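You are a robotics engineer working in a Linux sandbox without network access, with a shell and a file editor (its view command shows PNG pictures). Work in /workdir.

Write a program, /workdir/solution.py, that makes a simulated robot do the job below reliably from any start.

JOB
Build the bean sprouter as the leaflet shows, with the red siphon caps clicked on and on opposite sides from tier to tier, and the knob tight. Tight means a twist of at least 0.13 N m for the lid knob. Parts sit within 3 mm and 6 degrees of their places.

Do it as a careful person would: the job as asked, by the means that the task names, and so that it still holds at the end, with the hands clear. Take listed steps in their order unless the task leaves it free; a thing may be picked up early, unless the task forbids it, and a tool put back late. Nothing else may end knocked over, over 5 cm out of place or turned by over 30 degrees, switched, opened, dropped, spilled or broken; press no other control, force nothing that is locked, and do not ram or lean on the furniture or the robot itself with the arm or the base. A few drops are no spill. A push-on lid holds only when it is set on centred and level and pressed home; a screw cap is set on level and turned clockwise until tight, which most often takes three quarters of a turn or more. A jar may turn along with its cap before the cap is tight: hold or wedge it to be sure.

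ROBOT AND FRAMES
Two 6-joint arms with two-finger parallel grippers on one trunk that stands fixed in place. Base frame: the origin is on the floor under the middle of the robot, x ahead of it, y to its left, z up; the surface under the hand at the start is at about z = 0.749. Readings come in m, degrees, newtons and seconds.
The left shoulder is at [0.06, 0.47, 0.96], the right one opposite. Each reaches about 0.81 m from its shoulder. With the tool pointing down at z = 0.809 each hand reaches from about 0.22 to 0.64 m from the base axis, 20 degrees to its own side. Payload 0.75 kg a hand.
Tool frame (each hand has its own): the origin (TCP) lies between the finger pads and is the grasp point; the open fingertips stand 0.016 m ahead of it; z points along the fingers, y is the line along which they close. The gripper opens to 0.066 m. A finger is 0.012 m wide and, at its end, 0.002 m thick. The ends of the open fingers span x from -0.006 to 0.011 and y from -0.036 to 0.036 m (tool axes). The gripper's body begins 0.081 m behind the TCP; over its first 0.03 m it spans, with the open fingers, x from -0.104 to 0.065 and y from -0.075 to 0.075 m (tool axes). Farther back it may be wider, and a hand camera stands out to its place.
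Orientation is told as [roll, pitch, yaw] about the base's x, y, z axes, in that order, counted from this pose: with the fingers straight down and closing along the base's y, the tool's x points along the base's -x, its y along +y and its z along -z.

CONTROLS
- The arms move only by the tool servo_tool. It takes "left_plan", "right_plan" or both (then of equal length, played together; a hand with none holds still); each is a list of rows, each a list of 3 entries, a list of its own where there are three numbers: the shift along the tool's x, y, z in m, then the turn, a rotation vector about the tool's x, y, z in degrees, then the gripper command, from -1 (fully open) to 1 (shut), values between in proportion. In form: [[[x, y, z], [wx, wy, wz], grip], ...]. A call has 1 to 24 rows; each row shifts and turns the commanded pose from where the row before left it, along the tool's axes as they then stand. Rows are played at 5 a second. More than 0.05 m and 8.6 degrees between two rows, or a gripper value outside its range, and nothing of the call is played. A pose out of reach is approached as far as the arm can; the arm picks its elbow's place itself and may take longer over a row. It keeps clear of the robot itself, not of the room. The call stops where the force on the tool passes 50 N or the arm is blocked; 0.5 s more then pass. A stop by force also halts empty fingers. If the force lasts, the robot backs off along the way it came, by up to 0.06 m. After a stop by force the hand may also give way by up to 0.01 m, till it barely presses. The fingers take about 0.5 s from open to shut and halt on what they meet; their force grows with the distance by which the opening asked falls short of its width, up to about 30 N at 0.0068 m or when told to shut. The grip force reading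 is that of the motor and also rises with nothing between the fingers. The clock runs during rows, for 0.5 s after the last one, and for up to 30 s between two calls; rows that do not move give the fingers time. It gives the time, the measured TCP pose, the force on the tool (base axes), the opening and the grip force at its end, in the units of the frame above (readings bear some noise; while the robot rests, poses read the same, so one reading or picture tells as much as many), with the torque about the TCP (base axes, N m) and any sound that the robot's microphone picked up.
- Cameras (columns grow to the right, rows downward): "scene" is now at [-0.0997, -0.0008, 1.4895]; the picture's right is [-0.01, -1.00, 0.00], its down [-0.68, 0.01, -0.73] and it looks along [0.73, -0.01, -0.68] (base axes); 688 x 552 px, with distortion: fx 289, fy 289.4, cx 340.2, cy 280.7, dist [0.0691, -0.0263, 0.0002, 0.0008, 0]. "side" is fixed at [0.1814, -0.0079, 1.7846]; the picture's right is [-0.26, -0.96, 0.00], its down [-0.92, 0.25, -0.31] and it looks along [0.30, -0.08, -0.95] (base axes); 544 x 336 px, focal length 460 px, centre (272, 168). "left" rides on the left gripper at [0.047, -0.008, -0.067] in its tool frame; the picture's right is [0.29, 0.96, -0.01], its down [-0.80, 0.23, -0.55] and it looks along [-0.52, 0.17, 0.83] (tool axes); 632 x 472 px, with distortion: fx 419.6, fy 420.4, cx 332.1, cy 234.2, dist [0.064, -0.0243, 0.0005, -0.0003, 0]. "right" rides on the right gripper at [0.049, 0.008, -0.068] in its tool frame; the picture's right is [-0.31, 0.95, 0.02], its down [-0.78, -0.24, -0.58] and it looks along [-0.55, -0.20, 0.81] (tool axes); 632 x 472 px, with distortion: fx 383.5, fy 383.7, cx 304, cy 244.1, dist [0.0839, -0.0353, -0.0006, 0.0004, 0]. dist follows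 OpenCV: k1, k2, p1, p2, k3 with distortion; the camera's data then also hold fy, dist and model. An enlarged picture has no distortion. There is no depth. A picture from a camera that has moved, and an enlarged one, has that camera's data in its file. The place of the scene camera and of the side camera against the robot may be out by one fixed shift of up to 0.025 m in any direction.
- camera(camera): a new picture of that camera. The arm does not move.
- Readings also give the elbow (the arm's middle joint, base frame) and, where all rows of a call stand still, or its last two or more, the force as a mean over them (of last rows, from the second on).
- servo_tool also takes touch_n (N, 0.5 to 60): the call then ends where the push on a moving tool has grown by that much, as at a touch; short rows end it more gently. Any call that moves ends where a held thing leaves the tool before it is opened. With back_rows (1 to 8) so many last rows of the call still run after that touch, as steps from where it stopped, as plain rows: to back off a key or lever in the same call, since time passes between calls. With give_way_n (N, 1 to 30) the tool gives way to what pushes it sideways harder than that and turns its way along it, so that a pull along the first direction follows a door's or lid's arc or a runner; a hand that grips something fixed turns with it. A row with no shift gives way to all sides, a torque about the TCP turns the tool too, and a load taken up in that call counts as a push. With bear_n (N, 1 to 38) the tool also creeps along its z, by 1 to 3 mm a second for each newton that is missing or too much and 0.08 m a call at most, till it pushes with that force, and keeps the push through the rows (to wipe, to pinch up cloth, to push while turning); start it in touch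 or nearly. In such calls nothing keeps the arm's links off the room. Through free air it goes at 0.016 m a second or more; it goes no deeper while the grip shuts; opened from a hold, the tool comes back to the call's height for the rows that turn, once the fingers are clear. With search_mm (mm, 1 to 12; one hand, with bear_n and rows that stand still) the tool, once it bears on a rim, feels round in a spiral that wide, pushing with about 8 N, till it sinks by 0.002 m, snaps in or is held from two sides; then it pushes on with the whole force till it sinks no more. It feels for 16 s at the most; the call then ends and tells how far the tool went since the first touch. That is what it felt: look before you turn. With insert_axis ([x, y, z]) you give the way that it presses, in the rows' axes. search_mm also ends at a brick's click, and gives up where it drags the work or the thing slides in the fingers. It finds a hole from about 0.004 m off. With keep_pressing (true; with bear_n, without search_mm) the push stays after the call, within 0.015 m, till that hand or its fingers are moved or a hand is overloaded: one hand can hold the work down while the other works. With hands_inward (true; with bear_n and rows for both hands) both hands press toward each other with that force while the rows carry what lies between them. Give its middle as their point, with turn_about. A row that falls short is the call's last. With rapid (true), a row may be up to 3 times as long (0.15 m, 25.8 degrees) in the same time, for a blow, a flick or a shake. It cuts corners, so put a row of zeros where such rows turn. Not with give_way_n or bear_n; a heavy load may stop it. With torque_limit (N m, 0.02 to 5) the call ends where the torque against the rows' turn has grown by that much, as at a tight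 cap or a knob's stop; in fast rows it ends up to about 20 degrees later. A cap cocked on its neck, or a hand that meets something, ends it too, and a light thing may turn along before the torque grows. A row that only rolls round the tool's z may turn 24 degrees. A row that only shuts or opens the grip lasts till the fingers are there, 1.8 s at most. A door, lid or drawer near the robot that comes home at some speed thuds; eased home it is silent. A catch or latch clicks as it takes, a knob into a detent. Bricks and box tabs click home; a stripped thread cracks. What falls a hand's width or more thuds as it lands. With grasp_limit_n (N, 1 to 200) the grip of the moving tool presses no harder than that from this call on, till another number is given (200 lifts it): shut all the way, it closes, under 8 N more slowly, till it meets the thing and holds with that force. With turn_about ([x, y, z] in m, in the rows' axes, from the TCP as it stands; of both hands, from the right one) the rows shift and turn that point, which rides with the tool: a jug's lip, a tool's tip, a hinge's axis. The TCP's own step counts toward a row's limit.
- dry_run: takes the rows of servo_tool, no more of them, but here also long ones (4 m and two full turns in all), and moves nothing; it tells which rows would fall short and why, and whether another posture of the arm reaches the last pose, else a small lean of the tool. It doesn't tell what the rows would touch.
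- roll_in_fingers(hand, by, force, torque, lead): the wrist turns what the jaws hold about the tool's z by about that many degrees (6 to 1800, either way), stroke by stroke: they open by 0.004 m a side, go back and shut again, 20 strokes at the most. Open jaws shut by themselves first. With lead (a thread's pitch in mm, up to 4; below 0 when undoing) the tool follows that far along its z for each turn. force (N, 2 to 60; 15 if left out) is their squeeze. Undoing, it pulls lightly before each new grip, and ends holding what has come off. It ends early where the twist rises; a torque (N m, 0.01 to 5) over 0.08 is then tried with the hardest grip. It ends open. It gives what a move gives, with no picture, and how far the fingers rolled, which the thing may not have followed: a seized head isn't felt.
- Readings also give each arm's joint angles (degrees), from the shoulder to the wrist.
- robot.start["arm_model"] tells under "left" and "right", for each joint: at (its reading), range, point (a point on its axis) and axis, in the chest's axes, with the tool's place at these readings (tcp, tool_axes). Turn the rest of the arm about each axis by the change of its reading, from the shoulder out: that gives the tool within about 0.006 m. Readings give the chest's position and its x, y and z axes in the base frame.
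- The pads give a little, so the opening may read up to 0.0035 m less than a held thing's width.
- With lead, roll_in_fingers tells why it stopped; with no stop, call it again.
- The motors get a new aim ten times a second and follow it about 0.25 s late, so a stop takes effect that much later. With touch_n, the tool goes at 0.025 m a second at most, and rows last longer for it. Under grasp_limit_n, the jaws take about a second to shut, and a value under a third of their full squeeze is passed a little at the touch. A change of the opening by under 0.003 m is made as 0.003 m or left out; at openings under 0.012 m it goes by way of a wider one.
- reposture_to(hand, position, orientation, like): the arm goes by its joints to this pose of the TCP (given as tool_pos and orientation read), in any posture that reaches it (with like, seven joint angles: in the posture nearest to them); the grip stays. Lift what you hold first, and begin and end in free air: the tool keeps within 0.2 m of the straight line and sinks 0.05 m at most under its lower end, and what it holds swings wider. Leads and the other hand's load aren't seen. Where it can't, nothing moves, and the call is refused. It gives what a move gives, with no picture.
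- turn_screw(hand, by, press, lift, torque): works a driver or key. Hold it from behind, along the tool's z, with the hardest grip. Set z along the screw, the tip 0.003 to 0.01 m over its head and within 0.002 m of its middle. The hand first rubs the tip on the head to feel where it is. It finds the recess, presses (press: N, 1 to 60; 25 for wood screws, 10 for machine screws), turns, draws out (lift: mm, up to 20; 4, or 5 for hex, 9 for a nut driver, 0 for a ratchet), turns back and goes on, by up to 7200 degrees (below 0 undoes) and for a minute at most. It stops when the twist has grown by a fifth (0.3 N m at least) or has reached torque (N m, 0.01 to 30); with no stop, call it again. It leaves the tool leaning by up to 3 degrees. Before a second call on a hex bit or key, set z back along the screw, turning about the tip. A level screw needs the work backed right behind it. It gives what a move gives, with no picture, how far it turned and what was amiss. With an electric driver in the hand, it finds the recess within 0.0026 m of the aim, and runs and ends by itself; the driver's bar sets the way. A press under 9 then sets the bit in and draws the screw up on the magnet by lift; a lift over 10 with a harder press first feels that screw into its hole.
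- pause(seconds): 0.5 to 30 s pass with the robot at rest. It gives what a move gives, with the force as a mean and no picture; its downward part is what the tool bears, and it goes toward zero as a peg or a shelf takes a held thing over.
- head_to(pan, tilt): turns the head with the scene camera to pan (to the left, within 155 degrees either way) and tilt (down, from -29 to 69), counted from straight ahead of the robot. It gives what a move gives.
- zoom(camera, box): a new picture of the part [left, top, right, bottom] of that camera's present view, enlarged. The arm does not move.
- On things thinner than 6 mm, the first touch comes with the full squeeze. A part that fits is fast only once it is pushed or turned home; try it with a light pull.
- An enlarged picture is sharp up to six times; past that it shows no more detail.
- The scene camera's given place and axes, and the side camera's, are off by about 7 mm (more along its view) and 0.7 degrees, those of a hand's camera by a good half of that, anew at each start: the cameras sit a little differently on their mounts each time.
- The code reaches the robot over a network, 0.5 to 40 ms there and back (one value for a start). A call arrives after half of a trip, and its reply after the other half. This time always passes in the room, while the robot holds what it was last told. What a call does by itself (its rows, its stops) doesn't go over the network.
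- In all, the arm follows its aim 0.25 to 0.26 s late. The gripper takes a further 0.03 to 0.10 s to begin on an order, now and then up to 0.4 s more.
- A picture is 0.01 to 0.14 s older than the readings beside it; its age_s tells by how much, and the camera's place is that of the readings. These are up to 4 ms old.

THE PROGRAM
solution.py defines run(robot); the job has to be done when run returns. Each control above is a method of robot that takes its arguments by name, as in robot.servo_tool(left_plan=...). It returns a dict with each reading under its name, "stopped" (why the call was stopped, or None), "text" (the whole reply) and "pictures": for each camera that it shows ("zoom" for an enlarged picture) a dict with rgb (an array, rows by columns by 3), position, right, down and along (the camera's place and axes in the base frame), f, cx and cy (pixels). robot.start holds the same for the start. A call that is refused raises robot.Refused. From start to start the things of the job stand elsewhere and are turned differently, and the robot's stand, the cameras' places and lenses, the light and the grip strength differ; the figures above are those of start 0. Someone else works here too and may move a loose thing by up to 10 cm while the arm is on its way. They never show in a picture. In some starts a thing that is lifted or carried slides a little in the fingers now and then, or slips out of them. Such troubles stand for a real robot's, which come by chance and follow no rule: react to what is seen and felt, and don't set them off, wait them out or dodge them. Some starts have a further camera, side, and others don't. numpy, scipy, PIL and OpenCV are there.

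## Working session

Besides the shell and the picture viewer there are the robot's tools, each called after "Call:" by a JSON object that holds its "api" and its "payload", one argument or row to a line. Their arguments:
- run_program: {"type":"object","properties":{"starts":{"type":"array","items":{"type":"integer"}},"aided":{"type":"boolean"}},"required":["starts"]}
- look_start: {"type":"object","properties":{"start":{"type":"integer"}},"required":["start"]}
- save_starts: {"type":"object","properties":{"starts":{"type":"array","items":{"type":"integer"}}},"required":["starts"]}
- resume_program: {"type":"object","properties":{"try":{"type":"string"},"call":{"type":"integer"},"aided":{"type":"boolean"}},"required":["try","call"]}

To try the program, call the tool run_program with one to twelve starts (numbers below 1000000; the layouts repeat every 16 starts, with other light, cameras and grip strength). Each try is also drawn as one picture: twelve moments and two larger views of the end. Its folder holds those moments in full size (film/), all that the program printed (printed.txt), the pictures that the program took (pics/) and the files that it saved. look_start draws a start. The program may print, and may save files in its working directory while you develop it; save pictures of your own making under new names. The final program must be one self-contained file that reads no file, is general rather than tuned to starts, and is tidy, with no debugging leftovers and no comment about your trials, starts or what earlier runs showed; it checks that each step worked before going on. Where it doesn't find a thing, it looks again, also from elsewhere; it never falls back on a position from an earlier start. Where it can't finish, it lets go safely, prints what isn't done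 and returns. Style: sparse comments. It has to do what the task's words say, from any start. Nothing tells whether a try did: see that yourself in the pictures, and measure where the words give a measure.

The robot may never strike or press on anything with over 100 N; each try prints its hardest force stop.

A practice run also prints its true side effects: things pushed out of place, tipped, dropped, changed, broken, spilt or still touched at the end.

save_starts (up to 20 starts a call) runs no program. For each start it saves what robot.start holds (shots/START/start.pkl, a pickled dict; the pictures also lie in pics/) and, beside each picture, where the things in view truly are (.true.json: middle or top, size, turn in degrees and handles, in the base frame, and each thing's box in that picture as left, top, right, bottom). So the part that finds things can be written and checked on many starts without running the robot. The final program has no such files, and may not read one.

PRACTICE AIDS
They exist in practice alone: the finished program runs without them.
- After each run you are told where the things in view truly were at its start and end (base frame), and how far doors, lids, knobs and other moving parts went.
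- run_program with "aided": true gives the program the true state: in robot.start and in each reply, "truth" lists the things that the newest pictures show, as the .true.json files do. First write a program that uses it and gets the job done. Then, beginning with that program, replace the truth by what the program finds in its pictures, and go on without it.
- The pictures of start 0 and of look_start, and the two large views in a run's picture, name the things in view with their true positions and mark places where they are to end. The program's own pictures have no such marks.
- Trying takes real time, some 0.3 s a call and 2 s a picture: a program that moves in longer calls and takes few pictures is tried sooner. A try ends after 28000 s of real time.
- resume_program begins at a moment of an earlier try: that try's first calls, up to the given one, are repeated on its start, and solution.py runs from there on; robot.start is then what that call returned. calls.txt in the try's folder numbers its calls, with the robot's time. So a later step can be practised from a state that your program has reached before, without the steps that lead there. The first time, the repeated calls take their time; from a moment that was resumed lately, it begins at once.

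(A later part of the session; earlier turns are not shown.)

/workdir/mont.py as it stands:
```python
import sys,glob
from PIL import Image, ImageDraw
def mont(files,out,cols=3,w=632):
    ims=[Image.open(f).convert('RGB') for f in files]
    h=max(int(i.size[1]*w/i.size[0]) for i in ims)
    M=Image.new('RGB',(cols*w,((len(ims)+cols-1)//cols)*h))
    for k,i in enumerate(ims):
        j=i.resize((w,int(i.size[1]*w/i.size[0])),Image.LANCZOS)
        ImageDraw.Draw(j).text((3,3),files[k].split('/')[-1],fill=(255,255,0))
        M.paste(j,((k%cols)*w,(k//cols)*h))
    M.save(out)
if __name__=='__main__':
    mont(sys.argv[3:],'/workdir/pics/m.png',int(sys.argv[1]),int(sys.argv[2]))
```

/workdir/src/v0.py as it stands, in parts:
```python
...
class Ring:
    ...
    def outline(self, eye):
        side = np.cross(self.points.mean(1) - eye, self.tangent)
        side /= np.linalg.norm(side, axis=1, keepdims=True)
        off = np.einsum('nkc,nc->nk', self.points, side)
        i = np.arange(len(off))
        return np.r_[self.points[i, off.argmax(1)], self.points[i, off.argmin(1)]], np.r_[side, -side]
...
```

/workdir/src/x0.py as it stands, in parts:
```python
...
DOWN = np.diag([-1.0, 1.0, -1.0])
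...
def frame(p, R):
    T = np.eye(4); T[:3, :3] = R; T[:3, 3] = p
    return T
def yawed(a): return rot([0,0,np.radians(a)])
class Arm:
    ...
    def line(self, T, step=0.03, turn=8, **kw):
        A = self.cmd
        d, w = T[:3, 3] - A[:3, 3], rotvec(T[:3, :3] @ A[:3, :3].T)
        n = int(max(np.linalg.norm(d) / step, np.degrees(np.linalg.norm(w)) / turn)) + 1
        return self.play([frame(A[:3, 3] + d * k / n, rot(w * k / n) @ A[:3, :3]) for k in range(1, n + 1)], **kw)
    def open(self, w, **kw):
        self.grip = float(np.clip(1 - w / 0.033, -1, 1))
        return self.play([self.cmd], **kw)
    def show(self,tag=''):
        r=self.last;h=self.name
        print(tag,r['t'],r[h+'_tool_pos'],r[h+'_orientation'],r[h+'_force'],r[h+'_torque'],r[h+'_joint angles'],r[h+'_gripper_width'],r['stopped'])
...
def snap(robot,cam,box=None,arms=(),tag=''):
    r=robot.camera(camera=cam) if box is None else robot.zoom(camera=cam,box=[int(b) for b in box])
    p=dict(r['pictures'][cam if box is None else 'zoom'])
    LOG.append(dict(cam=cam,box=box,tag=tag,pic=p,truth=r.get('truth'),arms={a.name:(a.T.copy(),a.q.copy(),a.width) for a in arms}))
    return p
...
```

```bash
cd /workdir && python3 -c "
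import pickle
L=pickle.load(open('runs/004_start0/log.pkl','rb'))
for i,l in enumerate(L): print(i,l['cam'],l['box'] and [int(b) for b in l['box']],l['tag'],round(l['pic']['f']),{k:(v[0][:3,3].round(3).tolist(),v[2]) for k,v in l['arms'].items()})
"; ls runs/004_start0/pics | grep png | tr '\n' ' '; python3 - <<'E'
import pickle
s=pickle.load(open('/workdir/shots/3/start.pkl','rb'))
print({k:(v if k not in('pictures','text') else '..') for k,v in s.items()})
print({k:v for k,v in s['pictures']['left'].items() if k!='rgb'})
E
```

```text
0 left None top 420 {'left': ([0.416, 0.119, 0.897], 0.066), 'right': ([0.364, -0.359, 0.991], 0.066)}
1 left None top 420 {'left': ([0.439, 0.122, 0.876], 0.066), 'right': ([0.364, -0.359, 0.991], 0.066)}
2 left None top 420 {'left': ([0.361, 0.158, 0.864], 0.066), 'right': ([0.364, -0.359, 0.991], 0.066)}
3 left None top 420 {'left': ([0.378, 0.252, 0.863], 0.066), 'right': ([0.364, -0.359, 0.991], 0.066)}
4 right None top 384 {'left': ([0.378, 0.252, 0.863], 0.066), 'right': ([0.52, -0.121, 0.891], 0.066)}
5 right None top 384 {'left': ([0.378, 0.252, 0.863], 0.066), 'right': ([0.459, -0.17, 0.836], 0.066)}
6 right None top 384 {'left': ([0.378, 0.252, 0.863], 0.066), 'right': ([0.537, -0.347, 0.861], 0.066)}
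7 right None top 384 {'left': ([0.378, 0.252, 0.863], 0.066), 'right': ([0.462, -0.448, 0.881], 0.066)}
8 left None  420 {'left': ([0.383, 0.177, 0.865], 0.0301), 'right': ([0.462, -0.448, 0.881], 0.066)}
9 scene [231, 291, 346, 383]  1738 {'left': ([0.383, 0.177, 0.865], 0.0301), 'right': ([0.462, -0.448, 0.881], 0.066)}
10 left None  420 {'left': ([0.389, 0.169, 0.812], 0.0301), 'right': ([0.462, -0.448, 0.881], 0.066)}
11 scene [231, 291, 346, 383]  1738 {'left': ([0.389, 0.169, 0.812], 0.0301), 'right': ([0.462, -0.448, 0.881], 0.066)}
12 left None  420 {'left': ([0.389, 0.169, 0.812], 0.0015), 'right': ([0.462, -0.448, 0.881], 0.066)}
13 scene [231, 291, 346, 383]  1738 {'left': ([0.389, 0.169, 0.812], 0.0015), 'right': ([0.462, -0.448, 0.881], 0.066)}
14 left None  420 {'left': ([0.382, 0.175, 0.934], 0.0015), 'right': ([0.462, -0.448, 0.881], 0.066)}
15 scene [225, 259, 340, 351]  1729 {'left': ([0.382, 0.175, 0.934], 0.0015), 'right': ([0.462, -0.448, 0.881], 0.066)}
16 right None under 384 {'left': ([0.38, 0.103, 1.002], 0.0015), 'right': ([0.343, -0.121, 0.975], 0.066)}
17 right [237, 39, 537, 259] under 825 {'left': ([0.38, 0.103, 1.002], 0.0015), 'right': ([0.343, -0.121, 0.975], 0.066)}
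18 right None under 384 {'left': ([0.381, 0.099, 0.99], 0.0015), 'right': ([0.343, -0.121, 0.975], 0.066)}
19 right [243, 76, 543, 296] under 826 {'left': ([0.381, 0.099, 0.99], 0.0015), 'right': ([0.343, -0.121, 0.975], 0.066)}
20 scene None  289 {'left': ([0.381, 0.099, 0.99], 0.0015), 'right': ([0.343, -0.121, 0.975], 0.066)}
000_left.png 000_right.png 000_scene.png 000_side.png 002_left.png 004_left.png 006_left.png 009_left.png 011_right.png 013_right.png 016_right.png 018_right.png 021_left.png 022_zoom.png 025_left.png 026_zoom.png 028_left.png 029_zoom.png 031_left.png 032_zoom.png 037_right.png 038_zoom.png 041_right.png 042_zoom.png 043_scene.png {'stopped': None, 'text': '..', 't': 0.0, 'left_tool_pos': [0.3525, 0.0362, 0.9992], 'left_orientation': [0.7, 0.5, 0.0], 'left_force': [-0.6, 0.9, 0.0], 'left_torque': [0.02, 0.01, 0.0], 'left_gripper_width': 0.0659, 'left_grip_force': 0.1, 'left_joint angles': [56.0, 37.1, 0.0, 46.1, 0.1, 97.7, 55.9], 'left_elbow': [0.1881, 0.2811, 1.163], 'right_tool_pos': [0.4196, -0.3167, 1.0295], 'right_orientation': [-0.1, 0.7, 0.1], 'right_force': [0.8, -0.6, 0.9], 'right_torque': [0.01, -0.01, 0.01], 'right_gripper_width': 0.0659, 'right_grip_force': 0.1, 'right_joint angles': [23.0, 6.7, 0.0, 87.5, 0.2, 86.5, 22.9], 'right_elbow': [0.147, -0.4329, 1.2508], 'chest position': [0.0, 0.0, 0.9601], 'chest axes': [[1.0, 0.0, 0.0], [0.0, 1.0, 0.0], [0.0, 0.0, 1.0]], 'head pan, tilt': [-6.1, 51.0], 'pictures': '..', 'arm_model': {'left': {'at': [56.01, 37.1, 0.0, 46.07, 0.08, 97.68, 55.93], 'range': [[-175.0, 175.0], [-104.0, 70.0], [0.0, 0.0], [2.0, 178.0], [-175.0, 175.0], [-105.0, 126.0], [-175.0, 175.0]], 'point': [[0.06, 0.47, -0.0481], [0.06, 0.47, 0.0], [0.06, 0.47, 0.0], [0.1877, 0.2806, 0.2034], [0.2988, 0.1159, 0.2271], [0.3543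, 0.0336, 0.239], [0.3533, 0.0348, 0.1343]], 'axis': [[0.0, 0.0, -1.0], [0.8291, 0.5591, 0.0], [0.0, 0.0, 0.0], [0.8291, 0.5591, 0.0], [-0.5551, 0.8232, -0.1189], [0.8292, 0.559, -0.0013], [0.0094, -0.0116, 0.9999]], 'slides': [False, False, False, False, False, False, False], 'tcp': [0.3525, 0.0359, 0.0393], 'tool_axes': [[-1.0, 0.0006, 0.0086], [0.0007, 0.9999, 0.0116], [-0.0086, 0.0116, -0.9999]]}, 'right': {'at': [23.0, 6.7, 0.0, 87.47, 0.24, 86.55, 22.85], 'range': [[-175.0, 175.0], [-104.0, 70.0], [0.0, 0.0], [2.0, 178.0], [-175.0, 175.0], [-105.0, 126.0], [-175.0, 175.0]], 'point': [[0.06, -0.47, -0.048], [0.06, -0.47, 0.0], [0.06, -0.47, 0.0], [0.1466, -0.4332, 0.291], [0.3303, -0.3553, 0.2765], [0.4221, -0.3163, 0.2692], [0.4207, -0.3164, 0.1645]], 'axis': [[0.0, 0.0, 1.0], [-0.3907, 0.9205, 0.0], [0.0, 0.0, 0.0], [-0.3907, 0.9205, 0.0], [0.9181, 0.3897, -0.0727], [-0.3904, 0.9206, 0.0042], [-0.0131, -0.0011, -0.9999]], 'slides': [False, False, False, False, False, False, False], 'tcp': [0.4195, -0.3165, 0.0695], 'tool_axes': [[-0.9999, -0.0015, 0.0124], [-0.0015, 1.0, -0.001], [-0.0124, -0.0011, -0.9999]]}}}
{'position': array([0.2986, 0.0218, 1.07  ]), 'right': array([-0.3095,  0.9492, -0.0561]), 'down': array([0.7217, 0.2729, 0.6361]), 'along': array([ 0.6191,  0.1564, -0.7695]), 'f': 426.6, 'cx': 315.8, 'cy': 222.4, 'fy': 426.3, 'dist': array([ 0.0667, -0.0086, -0.0016, -0.0006,  0.    ]), 'model': 'radial', 'age_s': 0.022}
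```

```bash
cd /workdir && python3 mont.py 3 640 runs/004_start0/pics/{022_zoom,029_zoom,032_zoom,031_left,037_right,038_zoom,041_right,009_left,016_right}.png
```

```text
(no output)
```

View /workdir/pics/m.png

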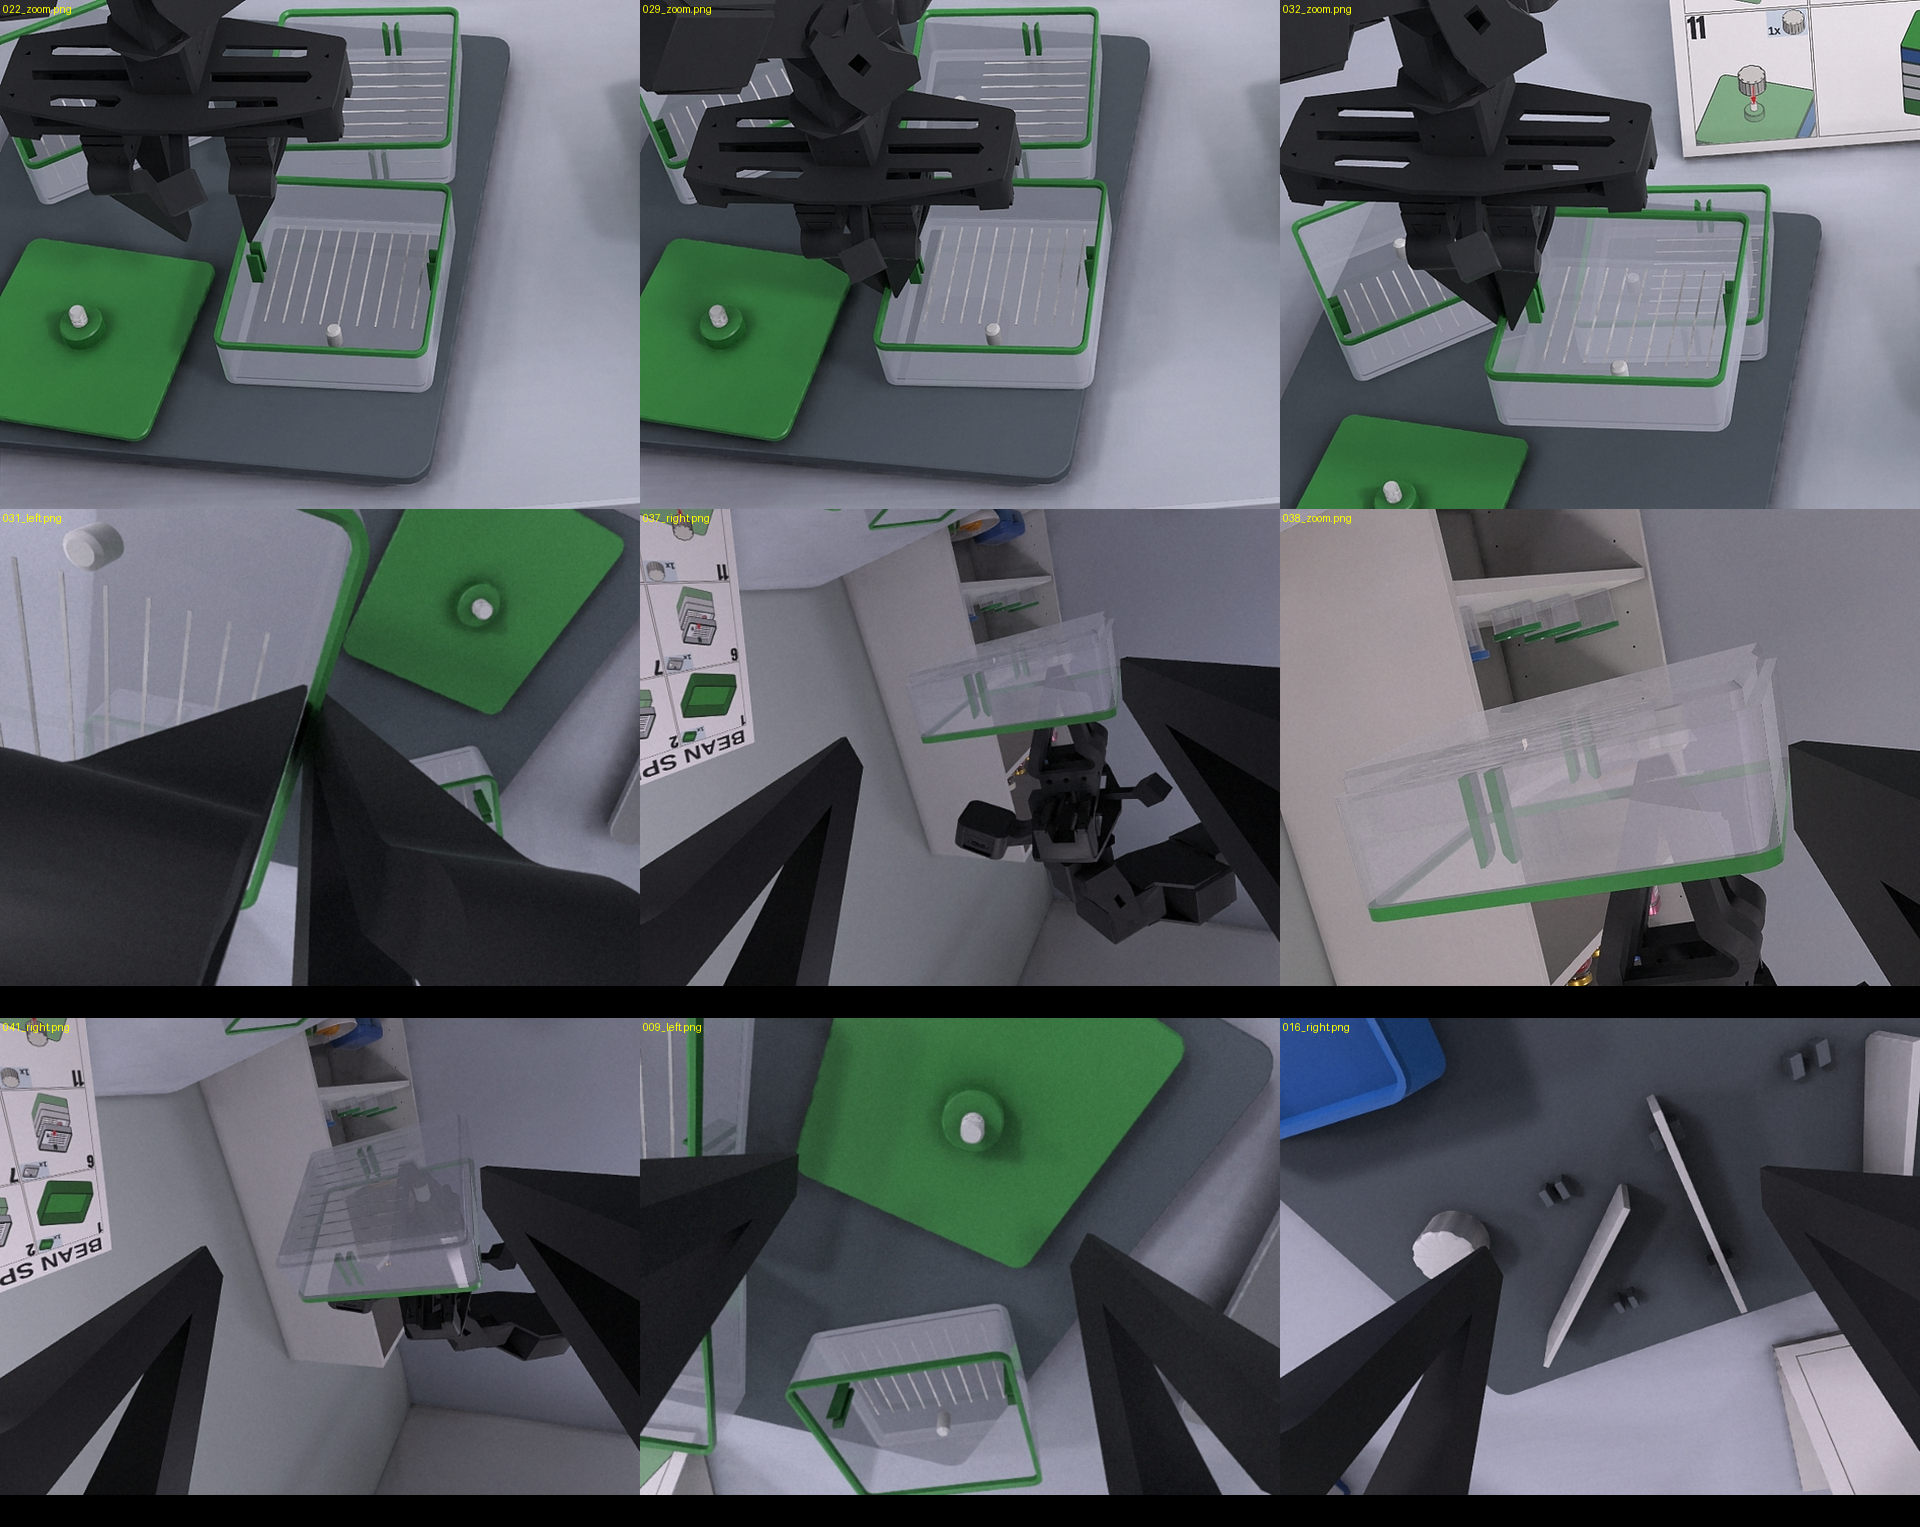

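```bash
cd /workdir && cat > src/e5.py <<'E'
def run(robot):
    L,R=Arm(robot,'left'),Arm(robot,'right'); A=(L,R)
    b=[t for t in robot.start['truth'] if 'basin' in t['name']][0]; print(b)
    c=np.array(b['centre']); yaw=b['yaw']
    L.line(frame((0.27,0.52,1.05),DOWN),step=.045)
    yaw=(yaw+45)%90-45
    Y=yawed(yaw); g=c+Y@[0,-b['size'][0]/2,b['size'][2]/2]
    R.line(frame(g+[0,0,.07],Y@DOWN)); R.open(.05); R.line(frame(g+[0,0,-.003],Y@DOWN),step=.008); R.show(); R.open(0); R.show()
    snap(robot,'right',None,A)
    R.line(frame(g+[0,0,.07],Y@DOWN),step=.01)
    Y2=yawed(yaw+40); g2=c+[-.11,.02,0]+Y2@[0,-b['size'][0]/2,b['size'][2]/2]
    R.line(frame(g2+[0,0,.07],Y2@DOWN),step=.01); R.line(frame(g2+[0,0,-.01],Y2@DOWN),step=.004); R.show(); print(R.last['text']); R.open(.04)
    R.line(frame(g2+[0,0,.12],Y2@DOWN),step=.01)
    print({k:v for k,v in R.last.items() if k not in('text','truth')})
E
cat src/x0.py src/e5.py > solution.py; cat shots/0/pics/*scene.true.json | head -c 900
```

```text
{"time_s": 0.0, "things": [{"name": "sprouter basin", "centre": [0.501, -0.119, 0.772], "size": [0.106, 0.106, 0.046], "yaw": 106.0, "tilt": 0, "foot_top_z": [0.749, 0.795], "box": [351, 297, 394, 337]}, {"name": "seed tray", "centre": [0.527, 0.276, 0.788], "size": [0.106, 0.106, 0.04], "yaw": 31.0, "tilt": 0, "foot_top_z": [0.768, 0.809], "box": [226, 288, 271, 328]}, {"name": "seed divider", "centre": [0.575, -0.252, 0.781], "size": [0.003, 0.099, 0.025], "yaw": 95.0, "tilt": 0, "foot_top_z": [0.769, 0.794], "box": [404, 285, 415, 310]}, {"name": "seed tray", "centre": [0.521, 0.121, 0.788], "size": [0.106, 0.106, 0.04], "yaw": 91.0, "tilt": 0, "foot_top_z": [0.768, 0.808], "box": [278, 297, 314, 324]}, {"name": "seed divider", "centre": [0.572, -0.319, 0.781], "size": [0.003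, 0.099, 0.025], "yaw": 103.0, "tilt": 0, "foot_top_z": [0.769, 0.794], "box": [422, 286, 438, 311]}, {"name": 
```

Call:
{"api": "run_program", "payload": {
  "starts": [0],
  "aided": true
}}

```text
start 0: the program ran to its end; ended at 24 s after 11 calls; force stops 0; side effects: none; picture: runs/010_start0/film.png
truly, at the start (base frame, m): sprouter basin middle [0.501, -0.119, 0.772], turned 106.0 degrees; seed tray middle [0.527, 0.276, 0.788], turned 31.0 degrees; seed divider middle [0.575, -0.252, 0.781], turned 95.0 degrees; seed tray middle [0.521, 0.121, 0.788], turned 91.0 degrees; seed divider middle [0.572, -0.319, 0.781], turned 103.0 degrees; seed tray middle [0.392, 0.121, 0.788], turned 176.0 degrees; seed divider middle [0.594, -0.377, 0.781], turned -128.0 degrees; water tank middle [0.445, -0.449, 0.789], turned -90.0 degrees; sprouter lid middle [0.371, 0.252, 0.783], turned -100.0 degrees; siphon cap middle [0.363, -0.284, 0.778], turned 17.0 degrees; siphon cap middle [0.392, -0.323, 0.778], turned -41.0 degrees; siphon cap middle [0.425, -0.274, 0.778], turned -115.0 degrees; siphon cap middle [0.437, -0.325, 0.778], turned 171.0 degrees; lid knob middle [0.562, -0.429, 0.778], turned 116.0 degrees; fittings board middle [0.507, -0.362, 0.763], turned -77.0 degrees; seed tray board middle [0.455, 0.195, 0.758], turned -96.0 degrees
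truly, at the end (base frame, m): sprouter basin middle [0.393, -0.103, 0.772], turned 147.0 degrees; seed tray middle [0.527, 0.276, 0.788], turned 31.0 degrees; seed divider middle [0.575, -0.252, 0.781], turned 95.0 degrees; seed tray middle [0.521, 0.121, 0.788], turned 91.0 degrees; seed divider middle [0.572, -0.319, 0.781], turned 103.0 degrees; seed tray middle [0.392, 0.121, 0.788], turned 176.0 degrees; seed divider middle [0.594, -0.377, 0.781], turned -128.0 degrees; water tank middle [0.445, -0.449, 0.789], turned -90.0 degrees; sprouter lid middle [0.371, 0.252, 0.783], turned -100.0 degrees; siphon cap middle [0.363, -0.284, 0.778], turned 17.0 degrees; siphon cap middle [0.392, -0.323, 0.778], turned -41.0 degrees; siphon cap middle [0.425, -0.274, 0.778], turned -115.0 degrees; siphon cap middle [0.437, -0.325, 0.778], turned 171.0 degrees; lid knob middle [0.562, -0.429, 0.778], turned 116.0 degrees; fittings board middle [0.507, -0.362, 0.763], turned -77.0 degrees; kitchen scale tare button middle [0.326, 0.412, 0.768], slid to -0.0 (shut 0.0, open 0.002)
truly, parts that move: kitchen scale tare button slides from 0 (shut) to 2 (open) mm: -0 at the start, -0 to -0 on the way, -0 at the end
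{'name': 'sprouter basin', 'centre': [0.501, -0.119, 0.772], 'size': [0.106, 0.106, 0.046], 'yaw': 106.0, 'tilt': 0, 'foot_top_z': [0.749, 0.795]}
 8.7 [0.5181, -0.1692, 0.797] [0.0, -0.5, 15.7] [1.7, 0.8, 1.9] [-0.05, 0.13, -0.06] [33.3, 49.8, 0.0, 61.9, -0.2, 67.8, 17.7] 0.0499 None
 9.6 [0.5179, -0.1696, 0.7956] [-0.2, -0.5, 15.9] [-1.8, -1.2, 6.9] [0.05, 0.05, -0.09] [33.4, 50.0, 0.0, 61.9, -0.3, 67.8, 17.6] 0.0022 None
 18.9 [0.4385, -0.1287, 0.7952] [-0.6, -0.3, 56.1] [-3.1, -3.6, 10.2] [-0.2, 0.24, 0.02] [42.3, 42.4, 0.0, 76.8, -0.6, 60.4, -13.6] 0.0022 None
t: 18.9
left_tool_pos: [0.2689, 0.5229, 1.0443]
left_orientation: [-1.3, 1.1, 0.2]
left_force: [0.8, -0.1, -2.9]
left_torque: [0.1, -0.1, -0.03]
left_gripper_width: 0.066
left_grip_force: 0.0
left_joint angles: [-15.1, -26.3, 0.0, 118.5, 1.0, 89.3, -15.0]
left_elbow: [-0.017, 0.4491, 1.2549]
right_tool_pos: [0.4385, -0.1287, 0.7952]
right_orientation: [-0.6, -0.3, 56.1]
right_force: [-3.1, -3.6, 10.2]
right_torque: [-0.2, 0.24, 0.02]
right_gripper_width: 0.0022
right_grip_force: 29.5
right_joint angles: [42.3, 42.4, 0.0, 76.8, -0.6, 60.4, -13.6]
right_elbow: [0.242, -0.3041, 1.141]
right joints allow a turn about the tool's z of: [190.0, -160.0]
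chest position: [-0.0, 0.0, 0.96]
chest axes: [[1.0, 0.0, 0.0002], [0.0, 1.0, 0.0], [-0.0002, 0.0, 1.0]]
head pan, tilt: [-0.4, 42.8]
{'stopped': None, 't': 24.0, 'left_tool_pos': [0.2689, 0.5229, 1.0443], 'left_orientation': [-1.3, 1.1, 0.2], 'left_force': [-0.3, 0.0, -3.7], 'left_torque': [0.11, -0.09, 0.01], 'left_gripper_width': 0.066, 'left_grip_force': 0.0, 'left_joint angles': [-15.1, -26.3, 0.0, 118.5, 1.0, 89.3, -15.0], 'left_elbow': [-0.017, 0.4491, 1.2549], 'right_tool_pos': [0.4337, -0.1313, 0.8949], 'right_orientation': [0.3, 2.4, 56.0], 'right_force': [-0.7, -0.9, -2.5], 'right_torque': [0.09, -0.1, -0.02], 'right_gripper_width': 0.04, 'right_grip_force': 0.1, 'right_joint angles': [42.3, 35.4, 0.0, 69.2, -0.3, 77.9, -13.7], 'right_elbow': [0.2242, -0.32, 1.17], "right joints allow a turn about the tool's z of": [180.0, -160.0], 'chest position': [0.0001, 0.0, 0.96], 'chest axes': [[1.0, 0.0, 0.0], [0.0, 1.0, 0.0], [0.0, 0.0, 1.0]], 'head pan, tilt': [-0.4, 42.8], 'pictures': {}}
```

```bash
cd /workdir
cat > src/s1_maths.py <<'E'
"""Builds the bean sprouter. Lengths are in mm, angles in radians, poses are 4x4 matrices."""
import itertools

import cv2
import numpy as np
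from numpy.linalg import inv, norm
from scipy.spatial.transform import Rotation

DEG = np.pi / 180
QUARTER = np.pi / 2
UP = np.array([0.0, 0.0, 1.0])
DOWN = np.diag([-1.0, 1.0, -1.0, 1.0])


# ---------------------------------------------------------------- poses (all take batches)

def vector(*parts):
    return np.stack(np.broadcast_arrays(*parts), -1).astype(float)


def unit(v):
    return v / np.maximum(norm(v, axis=-1, keepdims=True), 1e-12)


def frame(p, R):
    T = np.zeros(np.broadcast_shapes(np.shape(p)[:-1], np.shape(R)[:-2]) + (4, 4))
    T[..., :3, :3], T[..., :3, 3], T[..., 3, 3] = R, p, 1
    return T


def shift(x=0, y=0, z=0):
    return frame(vector(x, y, z), np.eye(3))


def turn(x=0, y=0, z=0):
    return frame(np.zeros(3), Rotation.from_rotvec(vector(x, y, z)).as_matrix())


def nudge(T, d):
    """T shifted by d[:3] and turned about its own origin by d[3:], both in the outer axes."""
    return frame(T[..., :3, 3] + d[..., :3], Rotation.from_rotvec(d[..., 3:]).as_matrix() @ T[..., :3, :3])


def gap(A, B):
    """The nudge that takes B to A."""
    R = A[..., :3, :3] @ np.swapaxes(B[..., :3, :3], -1, -2)
    return np.concatenate([A[..., :3, 3] - B[..., :3, 3], Rotation.from_matrix(R).as_rotvec()], -1)


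def moved(T, points):
    return points @ np.swapaxes(T[..., :3, :3], -1, -2) + T[..., None, :3, 3]


def spread(across, along, tilt, yaw):
    return np.array([across, across, along, tilt * DEG, tilt * DEG, yaw * DEG])


class Belief:
    """Iterated Kalman filter over every unknown: calibration, size, heights and poses."""

    def __init__(self):
        self.x, self.P = np.zeros(0), np.zeros((0, 0))
        self.commit()

    def commit(self):
        self.prior, self.pending = (self.x.copy(), self.P.copy()), []

    def add(self, sigma):
        block = slice(len(self.x), len(self.x) + len(sigma))
        self.x, self.P = np.pad(self.x, (0, len(sigma))), np.pad(self.P, (0, len(sigma)))
        self.loosen(block, sigma)
        return block

    def loosen(self, block, sigma):
        self.P[block, block] += np.diag(np.square(sigma))
        self.commit()

    def reset(self, block, sigma):
        self.x[block] = self.P[block] = self.P[:, block] = 0
        self.loosen(block, sigma)

    def probes(self):
        return self.x + 1e-5 * np.eye(len(self.x) + 1, len(self.x), -1)

    def predict(self, pose_of):
        T = pose_of(self.probes())
        J = gap(T[1:], T[0]) * 1e5
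        return T[0], J.T @ self.P @ J

    def update(self, residual):
        """All uncommitted measurements are weighed anew, so a wrong one can be outvoted."""
        self.pending.append(residual)
        x0, P0 = self.prior
        stiffness = inv(P0)
        for tolerance in (400, 60, 20):
            H, g = stiffness.copy(), stiffness @ (self.x - x0)
            for measure in self.pending:
                r = measure(self.probes())
                J = (r[1:] - r[0]) * 1e5
                fresh = measure is residual and tolerance == 400
                weight = 1 if fresh else 1 / (1 + r[0] @ r[0] / tolerance)
                H += weight * J @ J.T
                g += weight * J @ r[0]
            self.P = inv(H)
            self.x = self.x - self.P @ g
E
cat > src/s2_vision.py <<'E'


# ---------------------------------------------------------------- outlines in pictures

def contour(half, radius, per_side, per_corner):
    """Points and outward normals round a square with rounded corners."""
    core = half - radius
    along = (np.arange(per_side) + 0.5) / max(per_side, 1) * 2 - 1
    centres = core * np.r_[1 + 1j * along, np.full(per_corner, 1 + 1j)]
    outward = np.r_[np.ones(per_side), 1j ** ((np.arange(per_corner) + 0.5) / per_corner)]
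    centres, outward = [np.outer(1j ** np.arange(4), z).ravel() for z in (centres, outward)]
    return [vector(z.real, z.imag, 0) for z in (centres + radius * outward, outward)]


def prism(half, radius, *section):
    points, normals = contour(half, radius, 0, 8)
    return np.concatenate([points - inset * normals + z * UP for inset, z in section])


def cuboid(x, y, z):
    return np.array(list(itertools.product(x, y, z)), float)


class Ring:
    """A thin rim. Its outline is a set of points with the outward direction at each."""

    def __init__(self, tint, half, radius, *section):
        points, normals = contour(half, radius, 16, 2)
        self.tint, self.tangent = tint, np.cross(UP, normals)
        self.points = np.stack([points - inset * normals + z * UP for inset, z in section], 1)

    def outline(self, eye):
        side = unit(np.cross(self.points.mean(1) - eye, self.tangent))
        offset = np.einsum('nkc,nc->nk', self.points, side)
        i = np.arange(len(offset))
        return np.r_[self.points[i, offset.argmax(1)], self.points[i, offset.argmin(1)]], np.r_[side, -side]


class Solid:
    """A convex body."""

    def __init__(self, tint, points, count=100):
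        self.tint, self.points, self.count = tint, points, count

    def outline(self, eye):
        middle = self.points.mean(0)
        axes = np.linalg.svd([middle - eye])[2]
        rays = (self.points - eye) @ axes.T
        flat = rays[:, 1:] / np.maximum(np.abs(rays[:, :1]), 1)
        a = cv2.convexHull(np.float32(1000 * flat), returnPoints=False)[:, 0]
        b = np.roll(a, -1)
        run = np.r_[0, np.cumsum(norm(flat[b] - flat[a], axis=1))]
        at = (np.arange(self.count) + 0.5) / self.count * run[-1]
        i = np.searchsorted(run, at) - 1
        edge = (self.points[b] - self.points[a])[i]
        points = self.points[a[i]] + edge * ((at - run[i]) / np.diff(run)[i])[:, None]
        side = unit(np.cross(points - eye, edge))
        return points, side * np.sign(np.sum(side * (points - middle), 1, keepdims=True))


TINTS = {
    'green': lambda r, g, b: g - np.maximum(r, b),
    'blue': lambda r, g, b: b - (r + g) / 2,
    'red': lambda r, g, b: r - (g + b) / 2,
    'white': lambda r, g, b: np.minimum(np.minimum(r, g), b),
    'black': lambda r, g, b: 110 - np.maximum(np.maximum(r, g), b),
}
DIRECTIONS = 12


def grey_gain(picture):
    pixels = picture['rgb'][::4, ::4].reshape(-1, 3) + 1.0
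    pixels = pixels[(pixels.min(1) > 50) & (pixels.min(1) > 0.6 * pixels.max(1))]
    return np.float32(1 / np.median(pixels / pixels.mean(1, keepdims=True), axis=0))


def direction_bin(x, y):
    return np.round(np.arctan2(y, x) * DIRECTIONS / (2 * np.pi)).astype(int) % DIRECTIONS


class View:
    """An undistorted, colour-balanced picture; `clear` marks the pixels that nothing hides."""

    def __init__(self, picture, gain):
        rgb = np.ascontiguousarray(picture['rgb'])
        self.size = rgb.shape[1::-1]
        self.f = np.array([picture['f'], picture.get('fy', picture['f'])])
        self.c = np.array([picture['cx'], picture['cy']]) - 0.5
        axes = Rotation.from_matrix(np.c_[picture['right'], picture['down'], picture['along']])
        self.stated = frame(1000 * np.array(picture['position']), axes.as_matrix())
        self.clear = np.ones(rgb.shape[:2], np.uint8)
        if picture.get('dist') is not None:
            K = np.array([[self.f[0], 0, self.c[0]], [0, self.f[1], self.c[1]], [0, 0, 1]])
            maps = cv2.initUndistortRectifyMap(K, np.array(picture['dist'], float), None, K, self.size, cv2.CV_32FC1)
            rgb = cv2.remap(rgb, *maps, cv2.INTER_LINEAR, borderMode=cv2.BORDER_REPLICATE)
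            self.clear = cv2.remap(self.clear, *maps, cv2.INTER_NEAREST)
        self.clear = cv2.erode(self.clear, np.ones((7, 7)), borderType=cv2.BORDER_CONSTANT, borderValue=0)
        self.rgb = cv2.GaussianBlur(np.float32(rgb), (0, 0), 0.8) * gain
        self.tints = {name: np.maximum(of(*cv2.split(self.rgb)), 0) for name, of in TINTS.items()}
        self.distance_maps = {}

    def pixel(self, points):
        return points[..., :2] / np.maximum(points[..., 2:], 1) * self.f + self.c

    def index(self, pixels):
        return tuple(np.clip(pixels[..., i] + 0.5, 0, self.size[i] - 1).astype(np.intp) for i in (1, 0))

    def cover(self, points, margin=0):
        mask = np.zeros_like(self.clear)
        if points[:, 2].max() > 10:
            hull = cv2.convexHull(np.int32(np.clip(self.pixel(points), -20000, 20000)))
            cv2.fillConvexPoly(mask, hull, 1)
            cv2.polylines(mask, [hull], True, 1, 1 + 2 * margin)
        return mask > 0

    def sample(self, tint, pixels):
        pixels = np.float32(np.atleast_3d(pixels.T).T if pixels.ndim == 2 else pixels)
        return cv2.remap(self.tints[tint], pixels, None, cv2.INTER_LINEAR, borderMode=cv2.BORDER_REPLICATE)

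    def distances(self, tint):
        """Per direction, the distance to the nearest edge where the tint falls off that way."""
        if tint not in self.distance_maps:
            level = cv2.GaussianBlur(self.tints[tint], (0, 0), 0.7)
            scale = -125 / (cv2.dilate(level, np.ones((7, 7))) + 25)
            dx, dy = [np.int16(cv2.Sobel(level, -1, *order) * scale) for order in ((1, 0), (0, 1))]
            edge = cv2.Canny(dx, dy, 30, 55, L2gradient=True) > 0
            bins = np.full(edge.shape, -DIRECTIONS, np.int8)
            bins[edge] = direction_bin(dx[edge], dy[edge])
            maps = []
            for k in range(DIRECTIONS):
                empty = (bins != k) & (bins != (k + 1) % DIRECTIONS) & (bins != (k - 1) % DIRECTIONS)
                maps.append(np.uint8(np.minimum(cv2.distanceTransform(np.uint8(empty), cv2.DIST_L2, 3) + 0.5, 255)))
            self.distance_maps[tint] = np.array(maps)
        return self.distance_maps[tint]

    def trace(self, shape, M):
        points, side = shape.outline(inv(M)[:3, 3])
        return points, unit((side @ M[:3, :3].T)[:, :2])

    def likeness(self, shapes, M, poses, tolerance):
        """How well the outlines, as they appear at pose M, meet edges at each of the poses."""
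        scores = []
        for shape in shapes:
            points, normals = [a[::2] for a in self.trace(shape, M)]
            rows, columns = self.index(self.pixel(moved(poses, points)))
            away = self.distances(shape.tint)[direction_bin(*normals.T), rows, columns] / np.float32(tolerance)
            scores.append(np.where(self.clear[rows, columns], 1 / (1 + away ** 2), 0.35))
        return np.concatenate(scores, -1).mean(-1)

    def edges(self, shapes, M, reach):
        """For the visible outline points: offset to the edge, whether one was found, derivative by pose."""
        found = []
        for shape in shapes:
            points, normals = self.trace(shape, M)
            points = moved(M, points)
            pixels = self.pixel(points)
            steps = np.arange(-reach - 2, reach + 3)
            line = np.clip(pixels, -99, 9999)[:, None] + steps[:, None] * normals[:, None]
            beside = (normals[:, ::-1] * [-1, 1])[:, None]
            profile = np.mean([self.sample(shape.tint, line + k * beside) for k in (-1.5, 0, 1.5)], 0)
            fall = (profile[:, :-2] - profile[:, 2:]) / (2 * (profile.max(1, keepdims=True) + 25))
            peak = (fall[:, 1:-1] >= fall[:, :-2]) & (fall[:, 1:-1] > np.maximum(fall[:, 2:], 0.025))
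            k = np.argmax(peak * fall[:, 1:-1] * np.exp(-(steps[2:-2] / reach) ** 2), 1)
            a, b, c = [fall[np.arange(len(k)), k + j] for j in range(3)]
            offset = steps[2:-2][k] + np.clip(0.5 * (a - c) / np.minimum(a - 2 * b + c, -1e-6), -1, 1)
            push = np.c_[normals * self.f, -np.sum(normals * (pixels - self.c), 1)] / np.maximum(points[:, 2:], 1)
            J = np.c_[push, np.cross(points - M[:3, 3], push)]
            found.append(np.c_[offset, peak.any(1), J, self.clear[self.index(pixels)] * (points[:, 2] > 15)])
        found = np.concatenate(found)
        shown = found[found[:, -1] > 0]
        return shown[:, 0], shown[:, 1] > 0, shown[:, 2:8], len(shown) / len(found)


class Match:
    """Outlines fitted to a view, from a pose M in camera axes that has covariance S."""

    def __init__(self, view, shapes, M, S, seed=0):
        self.pose, self.quality, self.surprise = M, 0.0, 0.0
        root = np.linalg.cholesky(S + np.diag(spread(0.01, 0.01, 0.01, 0.01) ** 2))
        _, _, J, self.shown = view.edges(shapes, M, 2)
        if len(J) < 8:
            return
        blur = np.sqrt(np.mean(np.sum((J @ root) ** 2, 1)))
        pool, width, random = np.zeros((1, 6)), 1.4, np.random.default_rng(seed)
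        while width * blur > 0.8:
            trials = np.r_[pool, pool[random.integers(len(pool), size=1500)] + width * random.normal(size=(1500, 6))]
            score = view.likeness(shapes, nudge(M, root @ pool[0]), nudge(M, trials @ root.T), 1 + 0.2 * width * blur)
            pool = trials[np.argsort(0.003 * np.sum(trials ** 2, 1) - score)[:25]]
            width *= 0.6
        z = pool[0]
        for reach in (5, 4, 3, 3, 2, 2):
            offset, found, J, _ = view.edges(shapes, nudge(M, root @ z), reach)
            weight = found / (1 + (offset / (0.4 * reach)) ** 2) ** 2
            A = J @ root
            z = z + np.linalg.solve(A.T * weight @ A + np.eye(6), A.T * weight @ offset - z)
        self.pose, self.surprise = nudge(M, root @ z), norm(z)
        offset, found, J, self.shown = view.edges(shapes, self.pose, 2)
        good = found & (np.abs(offset) < 1.2)
        self.offset, self.J = offset[good], J[good]
        self.quality = good.mean() if good.sum() >= 8 else 0.0

    def residual(self, pose_of, slack):
        """The match as a measurement; `slack` spans pose errors that the filter does not model."""
        swell = np.hypot(0.4, 0.1 * norm(self.J[:, :3], axis=1, keepdims=True))
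        common = np.c_[swell, self.J @ slack]
        whiten = inv(np.linalg.cholesky(np.eye(len(common)) + common @ common.T))
        Q, R = np.linalg.qr(whiten @ self.J)
        rest = Q.T @ whiten @ self.offset
        return lambda x: gap(pose_of(x), self.pose) @ R.T - rest
E
python3 - <<'E'
import pickle,numpy as np
L=pickle.load(open('/workdir/runs/009_start17/log.pkl','rb'))
for l in L: print(l['box'],{k:v for k,v in l['pic'].items() if k!='rgb'},l['pic']['rgb'].shape)
E
ls runs/003_start0/pics runs/003_start0; cat runs/003_start0/printed.txt | head -30; cat runs/003_start0/calls.txt | cut -c1-150 | head -40
```

```text
None {'position': array([-1.1140e-01,  1.0000e-04,  1.4734e+00]), 'right': array([ 0.0014, -1.    ,  0.    ]), 'down': array([-0.7876, -0.0011, -0.6161]), 'along': array([ 0.6161,  0.0008, -0.7877]), 'f': 269.8, 'cx': 350.6, 'cy': 273.6, 'fy': 269.4, 'dist': array([0.0621, 0.0022, 0.0002, 0.0005, 0.    ]), 'model': 'radial', 'age_s': 0.023} (552, 688, 3)
[np.float64(145.58369541739205), np.float64(217.97767351474343), np.float64(300.2690287507254), np.float64(341.7259401814101)] {'position': array([-1.1140e-01,  1.0000e-04,  1.4734e+00]), 'right': array([ 0.0014, -1.    ,  0.    ]), 'down': array([-0.7876, -0.0011, -0.6161]), 'along': array([ 0.6161,  0.0008, -0.7876]), 'f': 1197.2, 'cx': 896.8, 'cy': 250.2, 'age_s': 0.03} (548, 688, 3)
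[np.float64(279.75721208091323), np.float64(218.12780847554754), np.float64(434.4425454142466), np.float64(341.8760751422142)] {'position': array([-1.1140e-01,  1.0000e-04,  1.4734e+00]), 'right': array([ 0.0014, -1.    ,  0.    ]), 'down': array([-0.7876, -0.0011, -0.6161]), 'along': array([ 0.6161,  0.0009, -0.7876]), 'f': 1203.8, 'cx': 318.1, 'cy': 247.9, 'age_s': 0.036} (548, 688, 3)
[np.float64(414.03757245642754), np.float64(218.27806299032105), np.float64(568.7229057897608), np.float64(342.02632965698774)] {'position': array([-1.1140e-01,  1.0000e-04,  1.4734e+00]), 'right': array([ 0.0014, -1.    ,  0.    ]), 'down': array([-0.7877, -0.0011, -0.6161]), 'along': array([ 0.6161,  0.0009, -0.7877]), 'f': 1198.6, 'cx': -260.5, 'cy': 245.7, 'age_s': 0.02} (548, 688, 3)
runs/003_start0:
calls.txt
film
film.png
pics
printed.txt
solution.py

runs/003_start0/pics:
000_left.json
000_left.png
000_right.json
000_right.png
000_scene.json
000_scene.png
000_side.json
000_side.png
066_right.json
066_right.png
068_right.json
068_right.png
070_right.json
070_right.png
072_right.json
072_right.png
075_right.json
075_right.png
077_right.json
077_right.png
 0.0 [0.3639, -0.3589, 0.9909] [-0.2, 0.5, 0.1] [-0.1, 0.6, -0.2] [0.01, 0.0, -0.02] [20.0, -4.7, 0.0, 108.9, 0.0, 76.5, 19.9] 0.066 None ['scene', 'right', 'left', 'side']
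t: 0.8
left_tool_pos: [0.3505, 0.0497, 0.9655]
left_orientation: [0.8, 0.4, -0.2]
left_force: [-1.7, 1.5, -0.6]
left_mean force: [-0.72, 1.5, -0.59]
left_torque: [-0.13, -0.01, -0.01]
left_gripper_width: 0.066
left_grip_force: 0.1
left_joint angles: [55.4, 33.3, 0.0, 59.1, -0.1, 88.5, 55.2]
left_elbow: [0.1819, 0.2929, 1.1779]
right_tool_pos: [0.364, -0.3589, 0.9909]
right_orientation: [-0.2, 0.5, 0.1]
right_force: [1.7, 0.8, 1.5]
right_mean force: [1.26, 0.89, 0.79]
right_torque: [-0.07, 0.13, 0.04]
right_gripper_width: 0.066
right_grip_force: 0.1
right_joint angles: [20.0, -4.7, 0.0, 108.9, 0.0, 76.5, 19.9]
right_elbow: [0.0919, -0.4579, 1.2639]
right joints allow a turn about the tool's z of: [150.0, -190.0]
chest position: [0.0001, 0.0, 0.96]
chest axes: [[1.0, 0.0, 0.0], [0.0, 1.0, 0.0], [0.0, 0.0, 1.0]]
head pan, tilt: [-0.4, 42.8]
['stopped', 'text', 't', 'left_tool_pos', 'left_orientation', 'left_force', 'left_mean force', 'left_torque', 'left_gripper_width', 'left_grip_force', 'left_joint angles', 'left_elbow', 'right_tool_pos', 'right_orientation', 'right_force', 'right_mean force', 'right_torque', 'right_gripper_width', 'right_grip_force', 'right_joint angles', 'right_elbow', "right joints allow a turn about the tool's z of", 'chest position', 'chest axes', 'head pan, tilt', 'truth', 'pictures']
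zero 1.5 [0.364, -0.3589, 0.9909] [-0.2, 0.5, 0.1] [1.6, 0.7, 1.2] [-0.09, 0.13, 0.0] [20.0, -4.7, 0.0, 108.9, 0.0, 76.5, 19.9] 0.066 None []
zero 2.2 [0.364, -0.3589, 0.9909] [-0.2, 0.5, 0.1] [1.4, 1.2, 1.4] [-0.11, 0.13, 0.01] [20.0, -4.7, 0.0, 108.9, 0.0, 76.5, 19.9] 0.066 None []
zero 2.9 [0.364, -0.3589, 0.9909] [-0.2, 0.5, 0.1] [1.6, 0.8, 1.0] [-0.08, 0.12, -0.02] [20.0, -4.7, 0.0, 108.9, 0.0, 76.5, 19.9] 0.066 None []
down80 4.2 [0.366, -0.3582, 0.9166] [0.1, -0.2, 0.1] [1.2, 0.3, 2.6] [-0.07, 0.12, 0.0] [20.0, 0.3, 0.0, 118.1, 0.0, 61.4, 19.9] 0.066 None []
zero 5.0 [0.3659, -0.3584, 0.9164] [0.1, -0.2, 0.1] [1.5, 0.1, 2.4] [-0.05, 0.12, 0.0] [20.0, 0.4, 0.0, 118.2, 0.0, 61.2, 19.9] 0.066 None []
1 0.8 s servo_tool
2 1.5 s servo_tool
3 2.2 s servo_tool
4 2.9 s servo_tool
5 4.2 s servo_tool
6 5.0 s servo_tool
7 5.7 s servo_tool
8 8.2 s pause
9 8.9 s servo_tool
10 9.7 s servo_tool
11 10.4 s servo_tool
12 11.1 s servo_tool
13 11.8 s servo_tool
14 12.5 s servo_tool
15 13.2 s servo_tool
16 14.0 s servo_tool
17 14.7 s servo_tool
18 15.4 s servo_tool
19 16.1 s servo_tool
20 16.9 s servo_tool
21 17.6 s servo_tool
22 18.3 s servo_tool
23 19.0 s servo_tool
24 19.7 s servo_tool
25 20.5 s servo_tool
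26 21.2 s servo_tool
27 21.9 s servo_tool
28 22.6 s servo_tool
29 23.4 s servo_tool
30 24.1 s servo_tool
31 24.8 s servo_tool
32 25.5 s servo_tool
33 26.2 s servo_tool
34 26.9 s servo_tool
35 27.7 s servo_tool
36 28.4 s servo_tool
37 29.1 s servo_tool
38 29.8 s servo_tool
39 30.6 s servo_tool
40 31.3 s servo_tool
```

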